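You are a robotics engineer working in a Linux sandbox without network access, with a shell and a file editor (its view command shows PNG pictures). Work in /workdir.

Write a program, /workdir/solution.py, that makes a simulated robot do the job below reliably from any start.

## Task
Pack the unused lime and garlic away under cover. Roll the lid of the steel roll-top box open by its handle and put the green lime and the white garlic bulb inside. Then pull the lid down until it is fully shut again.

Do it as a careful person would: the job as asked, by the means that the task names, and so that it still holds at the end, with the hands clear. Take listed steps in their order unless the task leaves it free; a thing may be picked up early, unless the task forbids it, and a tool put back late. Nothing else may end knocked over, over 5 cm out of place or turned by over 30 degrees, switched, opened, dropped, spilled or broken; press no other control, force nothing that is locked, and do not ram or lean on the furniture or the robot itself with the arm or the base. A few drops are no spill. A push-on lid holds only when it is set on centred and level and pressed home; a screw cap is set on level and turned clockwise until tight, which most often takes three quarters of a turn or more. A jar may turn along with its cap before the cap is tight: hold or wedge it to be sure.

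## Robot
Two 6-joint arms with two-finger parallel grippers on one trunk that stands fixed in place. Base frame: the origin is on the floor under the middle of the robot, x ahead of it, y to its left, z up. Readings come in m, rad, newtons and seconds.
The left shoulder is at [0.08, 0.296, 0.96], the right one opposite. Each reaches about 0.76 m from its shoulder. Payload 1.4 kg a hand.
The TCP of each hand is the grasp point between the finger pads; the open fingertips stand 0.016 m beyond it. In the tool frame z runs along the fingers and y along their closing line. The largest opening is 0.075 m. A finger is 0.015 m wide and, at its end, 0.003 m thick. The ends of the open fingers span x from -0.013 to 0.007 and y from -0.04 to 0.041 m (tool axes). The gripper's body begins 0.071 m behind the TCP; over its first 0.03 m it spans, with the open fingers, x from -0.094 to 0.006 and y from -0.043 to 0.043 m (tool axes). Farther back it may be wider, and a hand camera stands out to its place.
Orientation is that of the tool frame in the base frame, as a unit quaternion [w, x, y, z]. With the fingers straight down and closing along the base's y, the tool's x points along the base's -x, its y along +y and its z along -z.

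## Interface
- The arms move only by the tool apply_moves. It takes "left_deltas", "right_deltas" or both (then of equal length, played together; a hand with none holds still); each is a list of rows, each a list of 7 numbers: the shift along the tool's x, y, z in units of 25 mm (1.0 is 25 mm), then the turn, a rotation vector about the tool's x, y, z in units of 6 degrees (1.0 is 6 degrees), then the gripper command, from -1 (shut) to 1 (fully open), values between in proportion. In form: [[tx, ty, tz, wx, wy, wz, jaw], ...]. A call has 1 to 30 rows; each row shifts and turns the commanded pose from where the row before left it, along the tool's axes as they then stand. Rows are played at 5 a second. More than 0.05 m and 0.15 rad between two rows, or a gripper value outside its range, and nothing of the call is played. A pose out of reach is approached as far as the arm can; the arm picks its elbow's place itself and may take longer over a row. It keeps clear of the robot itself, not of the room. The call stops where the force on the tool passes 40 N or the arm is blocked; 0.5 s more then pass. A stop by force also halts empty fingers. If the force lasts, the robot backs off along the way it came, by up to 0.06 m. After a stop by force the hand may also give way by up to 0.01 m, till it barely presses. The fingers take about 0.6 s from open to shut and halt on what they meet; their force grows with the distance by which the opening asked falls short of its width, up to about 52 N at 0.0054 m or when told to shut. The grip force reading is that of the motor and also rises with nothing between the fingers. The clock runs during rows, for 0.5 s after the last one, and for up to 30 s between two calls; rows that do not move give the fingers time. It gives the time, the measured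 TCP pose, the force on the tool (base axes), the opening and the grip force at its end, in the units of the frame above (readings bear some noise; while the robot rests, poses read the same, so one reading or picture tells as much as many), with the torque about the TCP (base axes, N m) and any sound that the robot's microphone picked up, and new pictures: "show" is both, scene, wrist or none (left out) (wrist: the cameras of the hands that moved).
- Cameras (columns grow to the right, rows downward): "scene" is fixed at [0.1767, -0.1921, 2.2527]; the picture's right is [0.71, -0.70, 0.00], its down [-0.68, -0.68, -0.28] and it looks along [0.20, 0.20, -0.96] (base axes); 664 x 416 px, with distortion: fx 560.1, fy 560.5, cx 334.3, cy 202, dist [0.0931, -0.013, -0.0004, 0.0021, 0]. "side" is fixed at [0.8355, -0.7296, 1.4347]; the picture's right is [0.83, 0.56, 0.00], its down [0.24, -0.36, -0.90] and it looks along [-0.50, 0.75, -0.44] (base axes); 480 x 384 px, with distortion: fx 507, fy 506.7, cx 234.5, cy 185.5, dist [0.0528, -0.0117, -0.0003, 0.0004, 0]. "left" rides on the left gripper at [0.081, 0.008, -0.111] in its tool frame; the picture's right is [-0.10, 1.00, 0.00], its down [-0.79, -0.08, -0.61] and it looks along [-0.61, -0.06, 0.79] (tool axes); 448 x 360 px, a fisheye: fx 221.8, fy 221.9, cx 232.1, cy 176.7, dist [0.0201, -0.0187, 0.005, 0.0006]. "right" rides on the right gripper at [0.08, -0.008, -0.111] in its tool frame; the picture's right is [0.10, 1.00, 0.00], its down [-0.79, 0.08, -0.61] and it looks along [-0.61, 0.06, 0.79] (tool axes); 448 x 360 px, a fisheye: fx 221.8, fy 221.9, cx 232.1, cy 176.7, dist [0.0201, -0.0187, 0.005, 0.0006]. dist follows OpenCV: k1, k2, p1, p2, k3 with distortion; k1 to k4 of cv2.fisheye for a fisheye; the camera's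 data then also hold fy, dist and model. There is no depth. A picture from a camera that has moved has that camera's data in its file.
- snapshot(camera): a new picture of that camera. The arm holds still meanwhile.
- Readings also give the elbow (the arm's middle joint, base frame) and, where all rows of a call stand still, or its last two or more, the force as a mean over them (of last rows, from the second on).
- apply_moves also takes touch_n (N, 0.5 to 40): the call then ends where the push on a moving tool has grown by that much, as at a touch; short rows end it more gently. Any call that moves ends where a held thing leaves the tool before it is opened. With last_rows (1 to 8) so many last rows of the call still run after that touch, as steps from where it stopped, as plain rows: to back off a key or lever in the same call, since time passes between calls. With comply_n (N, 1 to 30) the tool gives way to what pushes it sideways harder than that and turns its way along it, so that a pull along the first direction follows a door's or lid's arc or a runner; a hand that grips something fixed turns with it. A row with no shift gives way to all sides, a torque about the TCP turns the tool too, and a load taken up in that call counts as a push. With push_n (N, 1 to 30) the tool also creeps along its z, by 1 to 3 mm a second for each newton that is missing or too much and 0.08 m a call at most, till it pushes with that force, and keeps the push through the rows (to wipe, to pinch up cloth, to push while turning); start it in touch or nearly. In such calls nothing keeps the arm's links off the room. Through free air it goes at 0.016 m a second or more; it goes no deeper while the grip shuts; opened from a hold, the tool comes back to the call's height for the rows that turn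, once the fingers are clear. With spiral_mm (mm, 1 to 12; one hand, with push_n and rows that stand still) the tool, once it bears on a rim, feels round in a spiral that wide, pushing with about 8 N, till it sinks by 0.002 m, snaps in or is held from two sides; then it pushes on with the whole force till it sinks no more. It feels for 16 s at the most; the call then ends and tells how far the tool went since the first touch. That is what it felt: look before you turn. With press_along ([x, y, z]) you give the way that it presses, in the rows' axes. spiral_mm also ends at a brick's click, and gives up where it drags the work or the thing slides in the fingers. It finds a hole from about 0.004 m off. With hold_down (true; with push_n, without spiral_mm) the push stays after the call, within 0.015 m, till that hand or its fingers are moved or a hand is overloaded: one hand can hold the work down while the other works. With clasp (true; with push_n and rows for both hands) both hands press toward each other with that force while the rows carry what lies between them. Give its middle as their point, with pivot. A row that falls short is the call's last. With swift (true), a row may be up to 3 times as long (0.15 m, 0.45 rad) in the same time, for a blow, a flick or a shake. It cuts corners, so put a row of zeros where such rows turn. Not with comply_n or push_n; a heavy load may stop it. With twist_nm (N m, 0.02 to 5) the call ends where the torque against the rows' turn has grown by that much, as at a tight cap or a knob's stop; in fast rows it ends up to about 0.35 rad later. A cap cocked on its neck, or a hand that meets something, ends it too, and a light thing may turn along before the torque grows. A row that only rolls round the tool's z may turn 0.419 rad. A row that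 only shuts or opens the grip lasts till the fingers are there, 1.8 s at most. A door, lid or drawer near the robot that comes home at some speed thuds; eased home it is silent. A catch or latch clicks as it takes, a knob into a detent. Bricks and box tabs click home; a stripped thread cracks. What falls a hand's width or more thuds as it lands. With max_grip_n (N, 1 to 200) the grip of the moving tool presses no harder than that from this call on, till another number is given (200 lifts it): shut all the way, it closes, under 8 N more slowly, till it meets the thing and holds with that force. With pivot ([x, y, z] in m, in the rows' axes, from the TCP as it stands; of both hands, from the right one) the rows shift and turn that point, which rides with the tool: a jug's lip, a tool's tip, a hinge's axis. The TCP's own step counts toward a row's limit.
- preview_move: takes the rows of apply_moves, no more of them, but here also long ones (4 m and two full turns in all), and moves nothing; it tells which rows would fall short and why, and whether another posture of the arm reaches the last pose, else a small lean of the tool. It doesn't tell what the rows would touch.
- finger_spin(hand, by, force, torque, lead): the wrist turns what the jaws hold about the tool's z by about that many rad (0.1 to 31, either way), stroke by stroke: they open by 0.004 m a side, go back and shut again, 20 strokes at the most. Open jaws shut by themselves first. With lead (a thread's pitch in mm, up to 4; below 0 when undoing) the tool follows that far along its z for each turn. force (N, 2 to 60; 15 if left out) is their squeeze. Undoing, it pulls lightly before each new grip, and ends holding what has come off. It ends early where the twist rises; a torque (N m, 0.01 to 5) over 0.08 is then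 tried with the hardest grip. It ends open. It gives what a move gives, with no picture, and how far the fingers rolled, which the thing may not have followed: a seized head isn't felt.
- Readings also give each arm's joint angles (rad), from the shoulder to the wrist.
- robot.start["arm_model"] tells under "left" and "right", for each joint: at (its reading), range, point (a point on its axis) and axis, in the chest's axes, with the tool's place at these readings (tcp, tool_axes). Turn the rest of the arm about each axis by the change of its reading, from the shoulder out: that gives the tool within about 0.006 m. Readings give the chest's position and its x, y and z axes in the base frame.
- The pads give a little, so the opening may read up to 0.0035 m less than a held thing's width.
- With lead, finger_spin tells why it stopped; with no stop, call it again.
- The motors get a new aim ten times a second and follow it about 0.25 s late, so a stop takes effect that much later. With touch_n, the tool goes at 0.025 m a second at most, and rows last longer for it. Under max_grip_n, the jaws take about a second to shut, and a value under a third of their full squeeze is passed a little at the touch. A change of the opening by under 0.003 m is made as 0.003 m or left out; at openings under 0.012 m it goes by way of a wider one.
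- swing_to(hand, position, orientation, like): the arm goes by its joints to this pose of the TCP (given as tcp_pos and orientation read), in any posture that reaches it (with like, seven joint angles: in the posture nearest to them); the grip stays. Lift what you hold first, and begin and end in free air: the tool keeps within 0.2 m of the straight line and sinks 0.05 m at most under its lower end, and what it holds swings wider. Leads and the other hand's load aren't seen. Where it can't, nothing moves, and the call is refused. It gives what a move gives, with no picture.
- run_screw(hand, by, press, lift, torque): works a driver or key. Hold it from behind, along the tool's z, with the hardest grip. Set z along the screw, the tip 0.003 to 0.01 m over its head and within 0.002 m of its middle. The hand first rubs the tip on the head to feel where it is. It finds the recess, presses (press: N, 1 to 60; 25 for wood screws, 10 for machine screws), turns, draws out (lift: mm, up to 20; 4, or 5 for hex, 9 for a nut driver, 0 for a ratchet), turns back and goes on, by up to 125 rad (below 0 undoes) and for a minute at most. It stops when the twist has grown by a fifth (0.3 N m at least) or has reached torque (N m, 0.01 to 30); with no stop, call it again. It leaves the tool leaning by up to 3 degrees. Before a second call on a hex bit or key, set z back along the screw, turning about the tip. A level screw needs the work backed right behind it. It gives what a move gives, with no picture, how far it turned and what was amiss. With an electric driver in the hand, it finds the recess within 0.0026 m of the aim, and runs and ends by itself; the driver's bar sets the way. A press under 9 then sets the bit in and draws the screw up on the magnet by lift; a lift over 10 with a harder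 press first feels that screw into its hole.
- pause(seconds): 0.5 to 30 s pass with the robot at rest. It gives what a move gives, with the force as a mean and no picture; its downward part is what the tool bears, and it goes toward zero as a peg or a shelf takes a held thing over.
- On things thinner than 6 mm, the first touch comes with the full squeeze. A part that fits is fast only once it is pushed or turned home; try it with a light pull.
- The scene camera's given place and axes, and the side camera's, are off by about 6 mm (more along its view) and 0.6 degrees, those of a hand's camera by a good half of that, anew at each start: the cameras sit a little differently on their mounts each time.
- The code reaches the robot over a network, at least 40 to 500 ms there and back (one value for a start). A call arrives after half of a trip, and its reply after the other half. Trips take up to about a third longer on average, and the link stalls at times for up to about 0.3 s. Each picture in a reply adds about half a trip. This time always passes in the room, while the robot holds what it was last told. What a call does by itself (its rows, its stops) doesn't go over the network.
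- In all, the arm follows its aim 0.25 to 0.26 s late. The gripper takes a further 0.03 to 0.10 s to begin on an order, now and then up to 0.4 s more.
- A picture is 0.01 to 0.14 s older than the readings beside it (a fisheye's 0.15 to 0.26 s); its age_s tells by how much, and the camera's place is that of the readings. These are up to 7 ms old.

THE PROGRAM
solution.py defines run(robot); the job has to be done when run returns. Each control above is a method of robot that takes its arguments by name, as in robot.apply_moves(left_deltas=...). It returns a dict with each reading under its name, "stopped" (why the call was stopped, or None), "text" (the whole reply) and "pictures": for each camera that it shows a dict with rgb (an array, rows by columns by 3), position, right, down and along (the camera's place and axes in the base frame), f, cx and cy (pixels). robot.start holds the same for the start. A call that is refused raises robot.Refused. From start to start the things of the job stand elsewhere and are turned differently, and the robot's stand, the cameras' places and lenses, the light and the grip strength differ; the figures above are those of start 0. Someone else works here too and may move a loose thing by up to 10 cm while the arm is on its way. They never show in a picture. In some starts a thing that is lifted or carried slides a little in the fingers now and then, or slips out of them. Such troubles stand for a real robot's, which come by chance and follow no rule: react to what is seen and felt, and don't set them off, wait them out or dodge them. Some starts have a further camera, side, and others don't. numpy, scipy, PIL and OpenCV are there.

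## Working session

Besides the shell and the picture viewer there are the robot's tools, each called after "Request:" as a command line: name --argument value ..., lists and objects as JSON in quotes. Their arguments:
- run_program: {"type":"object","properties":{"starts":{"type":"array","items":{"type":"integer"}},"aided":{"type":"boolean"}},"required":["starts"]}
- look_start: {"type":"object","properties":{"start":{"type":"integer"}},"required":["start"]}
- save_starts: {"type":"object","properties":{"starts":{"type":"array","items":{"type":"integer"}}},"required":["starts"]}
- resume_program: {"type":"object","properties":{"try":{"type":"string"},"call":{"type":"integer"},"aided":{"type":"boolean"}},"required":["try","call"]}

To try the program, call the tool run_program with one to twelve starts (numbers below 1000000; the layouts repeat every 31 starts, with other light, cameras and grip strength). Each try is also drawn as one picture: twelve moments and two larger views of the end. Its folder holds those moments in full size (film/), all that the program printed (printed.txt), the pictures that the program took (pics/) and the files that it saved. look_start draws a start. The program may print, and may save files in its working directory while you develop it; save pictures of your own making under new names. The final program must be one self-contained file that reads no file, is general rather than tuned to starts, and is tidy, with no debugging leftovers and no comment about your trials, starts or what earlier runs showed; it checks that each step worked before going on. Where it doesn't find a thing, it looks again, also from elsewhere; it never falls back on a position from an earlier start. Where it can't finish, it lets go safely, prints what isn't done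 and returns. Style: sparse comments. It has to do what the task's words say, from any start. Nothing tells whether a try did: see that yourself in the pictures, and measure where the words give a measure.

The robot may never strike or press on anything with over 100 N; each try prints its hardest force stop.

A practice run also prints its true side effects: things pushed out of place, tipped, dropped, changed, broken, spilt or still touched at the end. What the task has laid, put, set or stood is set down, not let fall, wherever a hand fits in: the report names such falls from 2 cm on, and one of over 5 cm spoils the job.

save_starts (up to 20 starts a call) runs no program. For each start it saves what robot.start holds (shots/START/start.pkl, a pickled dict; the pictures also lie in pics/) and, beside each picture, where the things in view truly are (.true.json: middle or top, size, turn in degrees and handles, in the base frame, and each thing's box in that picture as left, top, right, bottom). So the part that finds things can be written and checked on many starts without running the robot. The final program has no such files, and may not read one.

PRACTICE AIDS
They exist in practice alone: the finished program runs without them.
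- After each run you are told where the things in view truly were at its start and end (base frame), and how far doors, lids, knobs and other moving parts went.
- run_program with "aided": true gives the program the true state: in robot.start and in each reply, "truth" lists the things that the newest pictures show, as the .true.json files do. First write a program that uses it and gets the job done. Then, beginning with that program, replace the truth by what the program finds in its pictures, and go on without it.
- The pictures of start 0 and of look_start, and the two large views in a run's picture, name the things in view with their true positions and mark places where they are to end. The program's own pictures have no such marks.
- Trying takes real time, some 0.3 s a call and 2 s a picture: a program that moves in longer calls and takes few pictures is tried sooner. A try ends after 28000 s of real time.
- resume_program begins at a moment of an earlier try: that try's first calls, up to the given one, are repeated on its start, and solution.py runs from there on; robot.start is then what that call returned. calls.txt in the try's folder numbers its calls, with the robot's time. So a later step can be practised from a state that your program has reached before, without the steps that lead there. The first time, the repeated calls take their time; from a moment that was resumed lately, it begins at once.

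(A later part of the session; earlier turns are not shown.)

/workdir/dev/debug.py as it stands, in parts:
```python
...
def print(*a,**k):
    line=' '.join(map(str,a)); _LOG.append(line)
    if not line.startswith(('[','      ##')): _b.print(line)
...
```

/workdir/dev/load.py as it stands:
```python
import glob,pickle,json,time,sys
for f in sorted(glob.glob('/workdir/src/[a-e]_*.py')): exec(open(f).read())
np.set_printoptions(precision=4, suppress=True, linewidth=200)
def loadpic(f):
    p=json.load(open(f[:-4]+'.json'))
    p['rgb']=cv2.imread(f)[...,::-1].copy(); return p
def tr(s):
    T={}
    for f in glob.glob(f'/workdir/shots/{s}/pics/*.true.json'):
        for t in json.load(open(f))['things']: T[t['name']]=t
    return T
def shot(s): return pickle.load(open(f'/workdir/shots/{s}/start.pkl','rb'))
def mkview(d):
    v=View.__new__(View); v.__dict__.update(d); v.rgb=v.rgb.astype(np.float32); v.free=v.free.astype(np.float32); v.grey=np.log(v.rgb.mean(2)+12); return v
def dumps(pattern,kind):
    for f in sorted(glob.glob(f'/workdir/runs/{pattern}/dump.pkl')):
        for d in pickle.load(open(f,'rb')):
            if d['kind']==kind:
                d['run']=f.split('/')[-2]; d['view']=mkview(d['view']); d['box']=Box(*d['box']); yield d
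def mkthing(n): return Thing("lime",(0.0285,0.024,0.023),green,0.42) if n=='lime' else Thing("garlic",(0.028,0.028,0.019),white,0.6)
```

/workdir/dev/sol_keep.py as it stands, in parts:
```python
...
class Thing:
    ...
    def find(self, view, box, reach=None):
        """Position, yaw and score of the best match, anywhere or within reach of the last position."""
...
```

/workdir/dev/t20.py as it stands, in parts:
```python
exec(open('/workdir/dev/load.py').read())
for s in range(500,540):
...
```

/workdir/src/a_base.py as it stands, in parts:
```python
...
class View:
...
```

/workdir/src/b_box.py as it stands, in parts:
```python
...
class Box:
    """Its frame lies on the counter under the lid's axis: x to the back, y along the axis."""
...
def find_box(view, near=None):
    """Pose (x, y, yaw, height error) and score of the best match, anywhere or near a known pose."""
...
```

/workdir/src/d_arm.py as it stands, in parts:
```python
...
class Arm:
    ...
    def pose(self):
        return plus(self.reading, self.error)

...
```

Request:
run_program --starts '[222,223,224,225,226,227,228,229,230]'

```text
start 222: the program ran to its end; ended at 268 s after 149 calls; force stops 0; side effects: none; picture: runs/027_start222/film.png
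truly, at the start (base frame, m): steel roll-top box lid middle [0.565, -0.17, 1.026], turned to -0.0 degrees (shut 0.0, open 78.0); lime middle [0.451, 0.022, 0.933], turned -122.0 degrees; garlic bulb middle [0.38, -0.217, 0.936], turned -47.0 degrees; prep bowl middle [0.475, -0.47, 0.944], turned 90.0 degrees; teaspoon middle [0.595, -0.45, 0.917], turned 94.0 degrees; kitchen roll middle [0.65, 0.27, 1.025], turned 90.0 degrees; left pantry cupboard door middle [0.395, 0.173, 0.51], turned to 0.0 degrees (shut 0.0, open 108.0); top utensil unit drawer middle [0.591, -0.648, 0.779], slid to 0.0 (shut 0.0, open 0.47); chopping board leaf middle [0.468, -0.769, 0.919], turned to -0.0 degrees (shut 180.0, open 0.0); steel roll-top box middle [0.631, -0.17, 1.002], turned -90.0 degrees; right pantry cupboard door middle [0.395, -0.171, 0.51], turned to 0.0 degrees (shut 0.0, open 108.0)
truly, at the end (base frame, m): steel roll-top box lid middle [0.569, -0.17, 1.026], turned to -0.0 degrees (shut 0.0, open 78.0); lime middle [0.596, -0.095, 0.943], turned -162.0 degrees; garlic bulb middle [0.598, -0.252, 0.946], turned -62.0 degrees; prep bowl middle [0.475, -0.47, 0.944], turned 90.0 degrees; teaspoon middle [0.595, -0.45, 0.917], turned 94.0 degrees; chopping board leaf middle [0.468, -0.769, 0.919], turned to -0.0 degrees (shut 180.0, open 0.0); kitchen roll middle [0.65, 0.27, 1.025], turned 90.0 degrees
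truly, parts that move: steel roll-top box lid turns from 0 (shut) to 78 (open) degrees: -0 at the start, -0 to 63.1 on the way, -0 at the end; left pantry cupboard door turns from 0 (shut) to 108 (open) degrees: 0 at the start, 0 to 0 on the way, 0 at the end; top utensil unit drawer slides from 0 (shut) to 470 (open) mm: 0 at the start, 0 to 0 on the way, 0 at the end; chopping board leaf turns from 180 (shut) to 0 (open) degrees: -0 at the start, -0 to -0 on the way, -0 at the end; right pantry cupboard door turns from 0 (shut) to 108 (open) degrees: 0 at the start, 0 to 0 on the way, 0 at the end
The lime and the garlic are in the box and its lid is shut.

start 223: the program ran to its end; ended at 280 s after 146 calls; force stops 0; side effects: none; picture: runs/027_start223/film.png
truly, at the start (base frame, m): steel roll-top box lid middle [0.584, -0.05, 1.026], turned to -0.0 degrees (shut 0.0, open 78.0); lime middle [0.403, 0.123, 0.933], turned 26.0 degrees; garlic bulb middle [0.44, -0.15, 0.936], turned -109.0 degrees; prep bowl middle [0.475, -0.37, 0.944], turned 90.0 degrees; teaspoon middle [0.595, -0.35, 0.917], turned 94.0 degrees; left pantry cupboard door middle [0.395, 0.273, 0.51], turned to 0.0 degrees (shut 0.0, open 108.0); kitchen roll middle [0.65, 0.37, 1.025], turned 90.0 degrees; right pantry cupboard door middle [0.395, -0.071, 0.51], turned to 0.0 degrees (shut 0.0, open 108.0); steel roll-top box middle [0.65, -0.057, 1.002], turned -96.0 degrees; top utensil unit drawer middle [0.591, -0.548, 0.779], slid to 0.0 (shut 0.0, open 0.47)
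truly, at the end (base frame, m): steel roll-top box lid middle [0.584, -0.05, 1.026], turned to -0.0 degrees (shut 0.0, open 78.0); lime middle [0.634, 0.022, 0.943], turned 13.0 degrees; bread bin top [0.659, -0.058, 0.92], turned -96.0 degrees; garlic bulb middle [0.624, -0.132, 0.946], turned -129.0 degrees; prep bowl middle [0.475, -0.37, 0.944], turned 90.0 degrees; chopping board leaf middle [0.468, -0.669, 0.919], turned to -0.0 degrees (shut 180.0, open 0.0); teaspoon middle [0.595, -0.35, 0.917], turned 94.0 degrees; kitchen roll middle [0.65, 0.37, 1.025], turned 90.0 degrees; top utensil unit drawer middle [0.591, -0.548, 0.779], slid to 0.0 (shut 0.0, open 0.47)
truly, parts that move: steel roll-top box lid turns from 0 (shut) to 78 (open) degrees: -0 at the start, -0 to 74.2 on the way, -0 at the end; left pantry cupboard door turns from 0 (shut) to 108 (open) degrees: 0 at the start, 0 to 0 on the way, 0 at the end; right pantry cupboard door turns from 0 (shut) to 108 (open) degrees: 0 at the start, 0 to 0 on the way, 0 at the end; top utensil unit drawer slides from 0 (shut) to 470 (open) mm: 0 at the start, 0 to 0 on the way, 0 at the end; chopping board leaf turns from 180 (shut) to 0 (open) degrees: -0 at the start, -0 to -0 on the way, -0 at the end
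The lime and the garlic are in the box and its lid is shut.

start 224: the program ran to its end; ended at 287 s after 140 calls; force stops 0; side effects: none; picture: runs/027_start224/film.png
truly, at the start (base frame, m): steel roll-top box lid middle [0.565, -0.072, 1.026], turned to -0.0 degrees (shut 0.0, open 78.0); lime middle [0.413, 0.192, 0.933], turned -178.0 degrees; garlic bulb middle [0.399, -0.199, 0.936], turned 38.0 degrees; prep bowl middle [0.475, -0.37, 0.944], turned 90.0 degrees; teaspoon middle [0.595, -0.35, 0.917], turned 94.0 degrees; chopping board leaf middle [0.468, -0.669, 0.919], turned to -0.0 degrees (shut 180.0, open 0.0); top utensil unit drawer middle [0.591, -0.548, 0.779], slid to 0.0 (shut 0.0, open 0.47); kitchen roll middle [0.65, 0.37, 1.025], turned 90.0 degrees; left pantry cupboard door middle [0.395, 0.273, 0.51], turned to 0.0 degrees (shut 0.0, open 108.0); second utensil unit drawer middle [0.591, -0.548, 0.635], slid to 0.0 (shut 0.0, open 0.47)
truly, at the end (base frame, m): steel roll-top box lid middle [0.57, -0.072, 1.026], turned to -0.0 degrees (shut 0.0, open 78.0); lime middle [0.594, 0.005, 0.943], turned -163.0 degrees; bread bin top [0.646, -0.073, 0.92], turned -91.0 degrees; garlic bulb middle [0.6, -0.142, 0.946], turned 19.0 degrees; prep bowl middle [0.475, -0.37, 0.944], turned 90.0 degrees; chopping board leaf middle [0.468, -0.669, 0.919], turned to -0.0 degrees (shut 180.0, open 0.0); teaspoon middle [0.595, -0.35, 0.917], turned 94.0 degrees; kitchen roll middle [0.65, 0.37, 1.025], turned 90.0 degrees; top utensil unit drawer middle [0.591, -0.548, 0.779], slid to 0.0 (shut 0.0, open 0.47)
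truly, parts that move: steel roll-top box lid turns from 0 (shut) to 78 (open) degrees: -0 at the start, -0 to 63.8 on the way, -0 at the end; chopping board leaf turns from 180 (shut) to 0 (open) degrees: -0 at the start, -0 to -0 on the way, -0 at the end; top utensil unit drawer slides from 0 (shut) to 470 (open) mm: 0 at the start, 0 to 0 on the way, 0 at the end; left pantry cupboard door turns from 0 (shut) to 108 (open) degrees: 0 at the start, 0 to 0 on the way, 0 at the end; second utensil unit drawer slides from 0 (shut) to 470 (open) mm: 0 at the start, 0 to 0 on the way, 0 at the end; right pantry cupboard door turns from 0 (shut) to 108 (open) degrees: 0 at the start, 0 to 0 on the way, 0 at the end
The lime and the garlic are in the box and its lid is shut.

start 225: the program ran to its end; ended at 243 s after 139 calls; force stops 0; side effects: none; picture: runs/027_start225/film.png
truly, at the start (base frame, m): steel roll-top box lid middle [0.565, -0.074, 1.026], turned to -0.0 degrees (shut 0.0, open 78.0); lime middle [0.459, 0.209, 0.933], turned 81.0 degrees; garlic bulb middle [0.405, -0.175, 0.936], turned -125.0 degrees; prep bowl middle [0.475, -0.37, 0.944], turned 90.0 degrees; teaspoon middle [0.595, -0.35, 0.917], turned 94.0 degrees; chopping board leaf middle [0.468, -0.669, 0.919], turned to -0.0 degrees (shut 180.0, open 0.0); top utensil unit drawer middle [0.591, -0.548, 0.779], slid to 0.0 (shut 0.0, open 0.47); left pantry cupboard door middle [0.395, 0.273, 0.51], turned to 0.0 degrees (shut 0.0, open 108.0); kitchen roll middle [0.65, 0.37, 1.025], turned 90.0 degrees; second utensil unit drawer middle [0.591, -0.548, 0.635], slid to 0.0 (shut 0.0, open 0.47)
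truly, at the end (base frame, m): steel roll-top box lid middle [0.571, -0.073, 1.026], turned to -0.0 degrees (shut 0.0, open 78.0); lime middle [0.597, -0.007, 0.943], turned 95.0 degrees; bread bin top [0.647, -0.075, 0.92], turned -91.0 degrees; garlic bulb middle [0.594, -0.148, 0.946], turned -144.0 degrees; prep bowl middle [0.475, -0.37, 0.944], turned 90.0 degrees; chopping board leaf middle [0.468, -0.669, 0.919], turned to -0.0 degrees (shut 180.0, open 0.0); teaspoon middle [0.595, -0.35, 0.917], turned 94.0 degrees; kitchen roll middle [0.65, 0.37, 1.025], turned 90.0 degrees; top utensil unit drawer middle [0.591, -0.548, 0.779], slid to 0.0 (shut 0.0, open 0.47)
truly, parts that move: steel roll-top box lid turns from 0 (shut) to 78 (open) degrees: -0 at the start, -0 to 63.7 on the way, -0 at the end; chopping board leaf turns from 180 (shut) to 0 (open) degrees: -0 at the start, -0 to -0 on the way, -0 at the end; top utensil unit drawer slides from 0 (shut) to 470 (open) mm: 0 at the start, 0 to 0 on the way, 0 at the end; left pantry cupboard door turns from 0 (shut) to 108 (open) degrees: 0 at the start, 0 to 0 on the way, 0 at the end; second utensil unit drawer slides from 0 (shut) to 470 (open) mm: 0 at the start, 0 to 0 on the way, 0 at the end; right pantry cupboard door turns from 0 (shut) to 108 (open) degrees: 0 at the start, 0 to 0 on the way, 0 at the end
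The lime and the garlic are in the box and its lid is shut.

start 226: the program ran to its end; ended at 249 s after 138 calls; force stops 0; side effects: none; picture: runs/027_start226/film.png
truly, at the start (base frame, m): steel roll-top box lid middle [0.565, -0.057, 1.026], turned to -0.0 degrees (shut 0.0, open 78.0); lime middle [0.494, 0.175, 0.933], turned 90.0 degrees; garlic bulb middle [0.387, -0.191, 0.936], turned 24.0 degrees; prep bowl middle [0.475, -0.37, 0.944], turned 90.0 degrees; teaspoon middle [0.595, -0.35, 0.917], turned 94.0 degrees; chopping board leaf middle [0.468, -0.669, 0.919], turned to -0.0 degrees (shut 180.0, open 0.0); top utensil unit drawer middle [0.591, -0.548, 0.779], slid to 0.0 (shut 0.0, open 0.47); left pantry cupboard door middle [0.395, 0.273, 0.51], turned to 0.0 degrees (shut 0.0, open 108.0); kitchen roll middle [0.65, 0.37, 1.025], turned 90.0 degrees; second utensil unit drawer middle [0.591, -0.548, 0.635], slid to 0.0 (shut 0.0, open 0.47)
truly, at the end (base frame, m): steel roll-top box lid middle [0.57, -0.056, 1.026], turned to -0.0 degrees (shut 0.0, open 78.0); lime middle [0.605, 0.01, 0.943], turned 148.0 degrees; bread bin top [0.646, -0.057, 0.92], turned -91.0 degrees; garlic bulb middle [0.592, -0.127, 0.946], turned 4.0 degrees; prep bowl middle [0.475, -0.37, 0.944], turned 90.0 degrees; chopping board leaf middle [0.468, -0.669, 0.919], turned to -0.0 degrees (shut 180.0, open 0.0); teaspoon middle [0.595, -0.35, 0.917], turned 94.0 degrees; kitchen roll middle [0.65, 0.37, 1.025], turned 90.0 degrees; top utensil unit drawer middle [0.591, -0.548, 0.779], slid to 0.0 (shut 0.0, open 0.47)
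truly, parts that move: steel roll-top box lid turns from 0 (shut) to 78 (open) degrees: -0 at the start, -0 to 63.2 on the way, -0 at the end; chopping board leaf turns from 180 (shut) to 0 (open) degrees: -0 at the start, -0 to -0 on the way, -0 at the end; top utensil unit drawer slides from 0 (shut) to 470 (open) mm: 0 at the start, 0 to 0 on the way, 0 at the end; left pantry cupboard door turns from 0 (shut) to 108 (open) degrees: 0 at the start, 0 to 0 on the way, 0 at the end; second utensil unit drawer slides from 0 (shut) to 470 (open) mm: 0 at the start, 0 to 0 on the way, 0 at the end; right pantry cupboard door turns from 0 (shut) to 108 (open) degrees: 0 at the start, 0 to 0 on the way, 0 at the end
The lime and the garlic are in the box and its lid is shut.

start 227: the program ran to its end; ended at 318 s after 141 calls; force stops 0; side effects: none; picture: runs/027_start227/film.png
truly, at the start (base frame, m): steel roll-top box lid middle [0.565, -0.059, 1.026], turned to -0.0 degrees (shut 0.0, open 78.0); lime middle [0.435, 0.16, 0.933], turned -33.0 degrees; garlic bulb middle [0.409, -0.211, 0.936], turned -64.0 degrees; prep bowl middle [0.475, -0.37, 0.944], turned 90.0 degrees; teaspoon middle [0.595, -0.35, 0.917], turned 94.0 degrees; chopping board leaf middle [0.468, -0.669, 0.919], turned to -0.0 degrees (shut 180.0, open 0.0); top utensil unit drawer middle [0.591, -0.548, 0.779], slid to 0.0 (shut 0.0, open 0.47); left pantry cupboard door middle [0.395, 0.273, 0.51], turned to 0.0 degrees (shut 0.0, open 108.0); kitchen roll middle [0.65, 0.37, 1.025], turned 90.0 degrees; second utensil unit drawer middle [0.591, -0.548, 0.635], slid to 0.0 (shut 0.0, open 0.47)
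truly, at the end (base frame, m): steel roll-top box lid middle [0.569, -0.058, 1.026], turned to -0.0 degrees (shut 0.0, open 78.0); lime middle [0.592, 0.015, 0.943], turned -16.0 degrees; bread bin top [0.644, -0.059, 0.92], turned -91.0 degrees; garlic bulb middle [0.594, -0.129, 0.946], turned -80.0 degrees; prep bowl middle [0.475, -0.37, 0.944], turned 90.0 degrees; chopping board leaf middle [0.468, -0.669, 0.919], turned to -0.0 degrees (shut 180.0, open 0.0); teaspoon middle [0.595, -0.35, 0.917], turned 94.0 degrees; kitchen roll middle [0.65, 0.37, 1.025], turned 90.0 degrees; top utensil unit drawer middle [0.591, -0.548, 0.779], slid to 0.0 (shut 0.0, open 0.47)
truly, parts that move: steel roll-top box lid turns from 0 (shut) to 78 (open) degrees: -0 at the start, -0 to 63.8 on the way, -0 at the end; chopping board leaf turns from 180 (shut) to 0 (open) degrees: -0 at the start, -0 to -0 on the way, -0 at the end; top utensil unit drawer slides from 0 (shut) to 470 (open) mm: 0 at the start, 0 to 0 on the way, 0 at the end; left pantry cupboard door turns from 0 (shut) to 108 (open) degrees: 0 at the start, 0 to 0 on the way, 0 at the end; second utensil unit drawer slides from 0 (shut) to 470 (open) mm: 0 at the start, 0 to 0 on the way, 0 at the end; right pantry cupboard door turns from 0 (shut) to 108 (open) degrees: 0 at the start, 0 to 0 on the way, 0 at the end
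The lime and the garlic are in the box and its lid is shut.

start 228: the program ran to its end; ended at 258 s after 141 calls; force stops 0; side effects: none; picture: runs/027_start228/film.png
truly, at the start (base frame, m): steel roll-top box lid middle [0.565, -0.008, 1.026], turned to -0.0 degrees (shut 0.0, open 78.0); lime middle [0.471, 0.256, 0.933], turned -139.0 degrees; garlic bulb middle [0.383, -0.174, 0.936], turned -72.0 degrees; prep bowl middle [0.475, -0.32, 0.944], turned 90.0 degrees; chopping board leaf middle [0.468, -0.619, 0.919], turned to -0.0 degrees (shut 180.0, open 0.0); teaspoon middle [0.595, -0.3, 0.917], turned 94.0 degrees; top utensil unit drawer middle [0.591, -0.498, 0.779], slid to 0.0 (shut 0.0, open 0.47); left pantry cupboard door middle [0.395, 0.323, 0.51], turned to 0.0 degrees (shut 0.0, open 108.0); second utensil unit drawer middle [0.591, -0.498, 0.635], slid to 0.0 (shut 0.0, open 0.47); kitchen roll middle [0.65, 0.42, 1.025], turned 90.0 degrees; folding chopping board middle [0.644, -0.617, 0.919], turned 90.0 degrees; steel roll-top box middle [0.631, -0.008, 1.002], turned -90.0 degrees
truly, at the end (base frame, m): steel roll-top box lid middle [0.571, -0.007, 1.026], turned to -0.0 degrees (shut 0.0, open 78.0); lime middle [0.592, 0.059, 0.943], turned -141.0 degrees; bread bin top [0.646, -0.008, 0.92], turned -91.0 degrees; garlic bulb middle [0.591, -0.078, 0.946], turned -97.0 degrees; prep bowl middle [0.475, -0.32, 0.944], turned 90.0 degrees; chopping board leaf middle [0.468, -0.619, 0.919], turned to -0.0 degrees (shut 180.0, open 0.0); kitchen roll middle [0.65, 0.42, 1.025], turned 90.0 degrees; teaspoon middle [0.595, -0.3, 0.917], turned 94.0 degrees; top utensil unit drawer middle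 [0.591, -0.498, 0.779], slid to 0.0 (shut 0.0, open 0.47); folding chopping board middle [0.644, -0.617, 0.919], turned 90.0 degrees
truly, parts that move: steel roll-top box lid turns from 0 (shut) to 78 (open) degrees: -0 at the start, -0 to 64.2 on the way, -0 at the end; chopping board leaf turns from 180 (shut) to 0 (open) degrees: -0 at the start, -0 to -0 on the way, -0 at the end; top utensil unit drawer slides from 0 (shut) to 470 (open) mm: 0 at the start, 0 to 0 on the way, 0 at the end; left pantry cupboard door turns from 0 (shut) to 108 (open) degrees: 0 at the start, 0 to 0 on the way, 0 at the end; second utensil unit drawer slides from 0 (shut) to 470 (open) mm: 0 at the start, 0 to 0 on the way, 0 at the end; right pantry cupboard door turns from 0 (shut) to 108 (open) degrees: 0 at the start, 0 to 0 on the way, 0 at the end
The lime and the garlic are in the box and its lid is shut.

start 229: the program ran to its end; ended at 311 s after 146 calls; force stops 0; side effects: none; picture: runs/027_start229/film.png
truly, at the start (base frame, m): steel roll-top box lid middle [0.565, -0.001, 1.026], turned to -0.0 degrees (shut 0.0, open 78.0); lime middle [0.42, 0.135, 0.933], turned -87.0 degrees; garlic bulb middle [0.424, -0.122, 0.936], turned -100.0 degrees; prep bowl middle [0.476, -0.32, 0.944], turned 90.0 degrees; teaspoon middle [0.595, -0.3, 0.917], turned 94.0 degrees; top utensil unit drawer middle [0.591, -0.498, 0.779], slid to 0.0 (shut 0.0, open 0.47); left pantry cupboard door middle [0.395, 0.323, 0.51], turned to 0.0 degrees (shut 0.0, open 108.0); chopping board leaf middle [0.468, -0.619, 0.919], turned to -0.0 degrees (shut 180.0, open 0.0); kitchen roll middle [0.65, 0.42, 1.025], turned 90.0 degrees; steel roll-top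 box middle [0.631, -0.001, 1.002], turned -90.0 degrees
truly, at the end (base frame, m): steel roll-top box lid middle [0.568, -0.001, 1.026], turned to -0.0 degrees (shut 0.0, open 78.0); lime middle [0.608, 0.076, 0.943], turned -41.0 degrees; garlic bulb middle [0.606, -0.072, 0.946], turned -129.0 degrees; prep bowl middle [0.476, -0.32, 0.944], turned 90.0 degrees; chopping board leaf middle [0.468, -0.619, 0.919], turned to -0.0 degrees (shut 180.0, open 0.0); kitchen roll middle [0.65, 0.42, 1.025], turned 90.0 degrees; teaspoon middle [0.595, -0.3, 0.917], turned 94.0 degrees; top utensil unit drawer middle [0.591, -0.498, 0.779], slid to 0.0 (shut 0.0, open 0.47); folding chopping board middle [0.644, -0.617, 0.919], turned 90.0 degrees
truly, parts that move: steel roll-top box lid turns from 0 (shut) to 78 (open) degrees: -0 at the start, -0 to 63.4 on the way, -0 at the end; top utensil unit drawer slides from 0 (shut) to 470 (open) mm: 0 at the start, 0 to 0 on the way, 0 at the end; left pantry cupboard door turns from 0 (shut) to 108 (open) degrees: 0 at the start, 0 to 0 on the way, 0 at the end; chopping board leaf turns from 180 (shut) to 0 (open) degrees: -0 at the start, -0 to -0 on the way, -0 at the end; right pantry cupboard door turns from 0 (shut) to 108 (open) degrees: 0 at the start, 0 to 0 on the way, 0 at the end
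The lime and the garlic are in the box and its lid is shut.

start 230: the program ran to its end; ended at 250 s after 143 calls; force stops 0; side effects: none; picture: runs/027_start230/film.png
truly, at the start (base frame, m): steel roll-top box lid middle [0.565, -0.043, 1.026], turned to -0.0 degrees (shut 0.0, open 78.0); lime middle [0.433, 0.118, 0.933], turned -33.0 degrees; garlic bulb middle [0.439, -0.165, 0.936], turned -126.0 degrees; prep bowl middle [0.475, -0.37, 0.944], turned 90.0 degrees; teaspoon middle [0.595, -0.35, 0.917], turned 94.0 degrees; left pantry cupboard door middle [0.395, 0.273, 0.51], turned to 0.0 degrees (shut 0.0, open 108.0); kitchen roll middle [0.65, 0.37, 1.025], turned 90.0 degrees; steel roll-top box middle [0.631, -0.043, 1.002], turned -90.0 degrees; right pantry cupboard door middle [0.395, -0.071, 0.51], turned to 0.0 degrees (shut 0.0, open 108.0); top utensil unit drawer middle [0.591, -0.548, 0.779], slid to 0.0 (shut 0.0, open 0.47)
truly, at the end (base frame, m): steel roll-top box lid middle [0.57, -0.042, 1.026], turned to -0.0 degrees (shut 0.0, open 78.0); lime middle [0.59, 0.029, 0.943], turned -12.0 degrees; bread bin top [0.645, -0.043, 0.92], turned -91.0 degrees; garlic bulb middle [0.591, -0.111, 0.946], turned -143.0 degrees; prep bowl middle [0.475, -0.37, 0.944], turned 90.0 degrees; chopping board leaf middle [0.468, -0.669, 0.919], turned to -0.0 degrees (shut 180.0, open 0.0); teaspoon middle [0.595, -0.35, 0.917], turned 94.0 degrees; kitchen roll middle [0.65, 0.37, 1.025], turned 90.0 degrees; top utensil unit drawer middle [0.591, -0.548, 0.779], slid to 0.0 (shut 0.0, open 0.47)
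truly, parts that move: steel roll-top box lid turns from 0 (shut) to 78 (open) degrees: -0 at the start, -0 to 63.2 on the way, -0 at the end; left pantry cupboard door turns from 0 (shut) to 108 (open) degrees: 0 at the start, 0 to 0 on the way, 0 at the end; right pantry cupboard door turns from 0 (shut) to 108 (open) degrees: 0 at the start, 0 to 0 on the way, 0 at the end; top utensil unit drawer slides from 0 (shut) to 470 (open) mm: 0 at the start, 0 to 0 on the way, 0 at the end; chopping board leaf turns from 180 (shut) to 0 (open) degrees: -0 at the start, -0 to -0 on the way, -0 at the end
The lime and the garlic are in the box and its lid is shut.
```

```bash
cd /workdir; python - <<'E'
import cv2,numpy as np
P='runs/026_start215/pics/'
ims=[cv2.resize(cv2.imread(P+f),(640,420)) for f in ('004_scene.png','008_left.png','103_scene.png','142_scene.png')]
cv2.imwrite('/tmp/m215.png',np.vstack([np.hstack(ims[:2]),np.hstack(ims[2:])]))
E
cat runs/026_start215/pics/004_scene.json | head -c 600
```

```text
{"position": [0.3062, -0.8185, 1.5508], "right": [0.9909, -0.1346, 0.0], "down": [-0.0696, -0.5124, -0.8559], "along": [0.1152, 0.8481, -0.5171], "f": 560.1, "cx": 334.3, "cy": 202.0, "fy": 560.5, "dist": [0.0931, -0.013, -0.0004, 0.0021, 0], "model": "radial", "age_s": 0.025}
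```

View /tmp/m215.png

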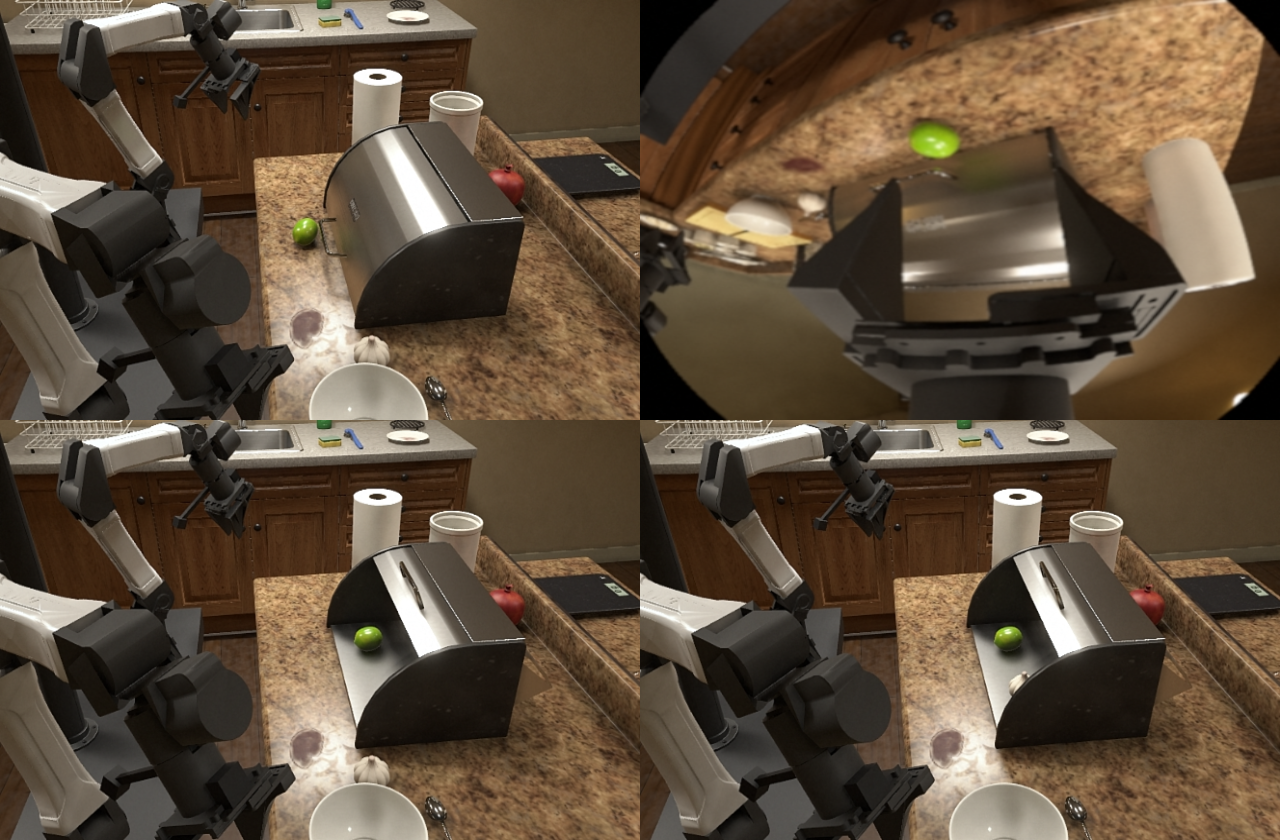

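```bash
cd /workdir; cat > dev/t21.py <<'E'
exec(open('/workdir/dev/load.py').read())
P='/workdir/runs/026_start215/pics/'
v=View(loadpic(P+'004_scene.png')); pose,sc=find_box(v); print(pose,sc); box=Box(pose)
for f,lid in (('004_scene.png',0),('062_scene.png',1.1),('103_scene.png',1.1),('008_left.png',0),('067_left.png',1.1),('106_left.png',1.1)):
    v=View(loadpic(P+f)); box.lid=lid
    if 'scene' in f: v.origin[2]-=pose[3]
    for n in ('lime','garlic'):
        th=mkthing(n); p,y,s=th.find(v,box); th.pos=np.array([0.463,-0.234,0.932]) if n=='garlic' else p
        p2,_,s2=th.find(v,box,0.02)
        print(f,n,p.round(3),round(float(s),2),'near',p2.round(3),round(float(s2),2))
E
python dev/t21.py
```

```text
[0.6233 0.031  0.0013 0.0008] 0.6164270878614683
004_scene.png lime [0.395 0.1   0.932] 0.9 near [0.395 0.1   0.932] 0.9
004_scene.png garlic [ 0.425 -0.154  0.932] 0.41 near [ 0.466 -0.23   0.932] 0.38
062_scene.png lime [0.395 0.099 0.932] 0.91 near [0.395 0.099 0.932] 0.91
062_scene.png garlic [0.641 0.074 0.942] 0.47 near [ 0.472 -0.224  0.932] 0.42
103_scene.png lime [0.53  0.117 0.942] 0.82 near [0.53  0.117 0.942] 0.82
103_scene.png garlic [0.641 0.075 0.942] 0.49 near [ 0.472 -0.224  0.932] 0.41
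008_left.png lime [0.419 0.068 0.932] 0.47 near [0.419 0.068 0.932] 0.47
008_left.png garlic [ 0.482 -0.279  0.932] 0.86 near [ 0.482 -0.279  0.932] 0.86
067_left.png lime [0.434 0.073 0.932] 0.52 near [0.434 0.073 0.932] 0.52
067_left.png garlic [ 0.483 -0.279  0.932] 0.87 near [ 0.483 -0.281  0.932] 0.87
106_left.png lime [0.578 0.074 0.942] 0.49 near [0.578 0.074 0.942] 0.49
106_left.png garlic [ 0.483 -0.28   0.932] 0.86 near [ 0.483 -0.28   0.932] 0.87
```

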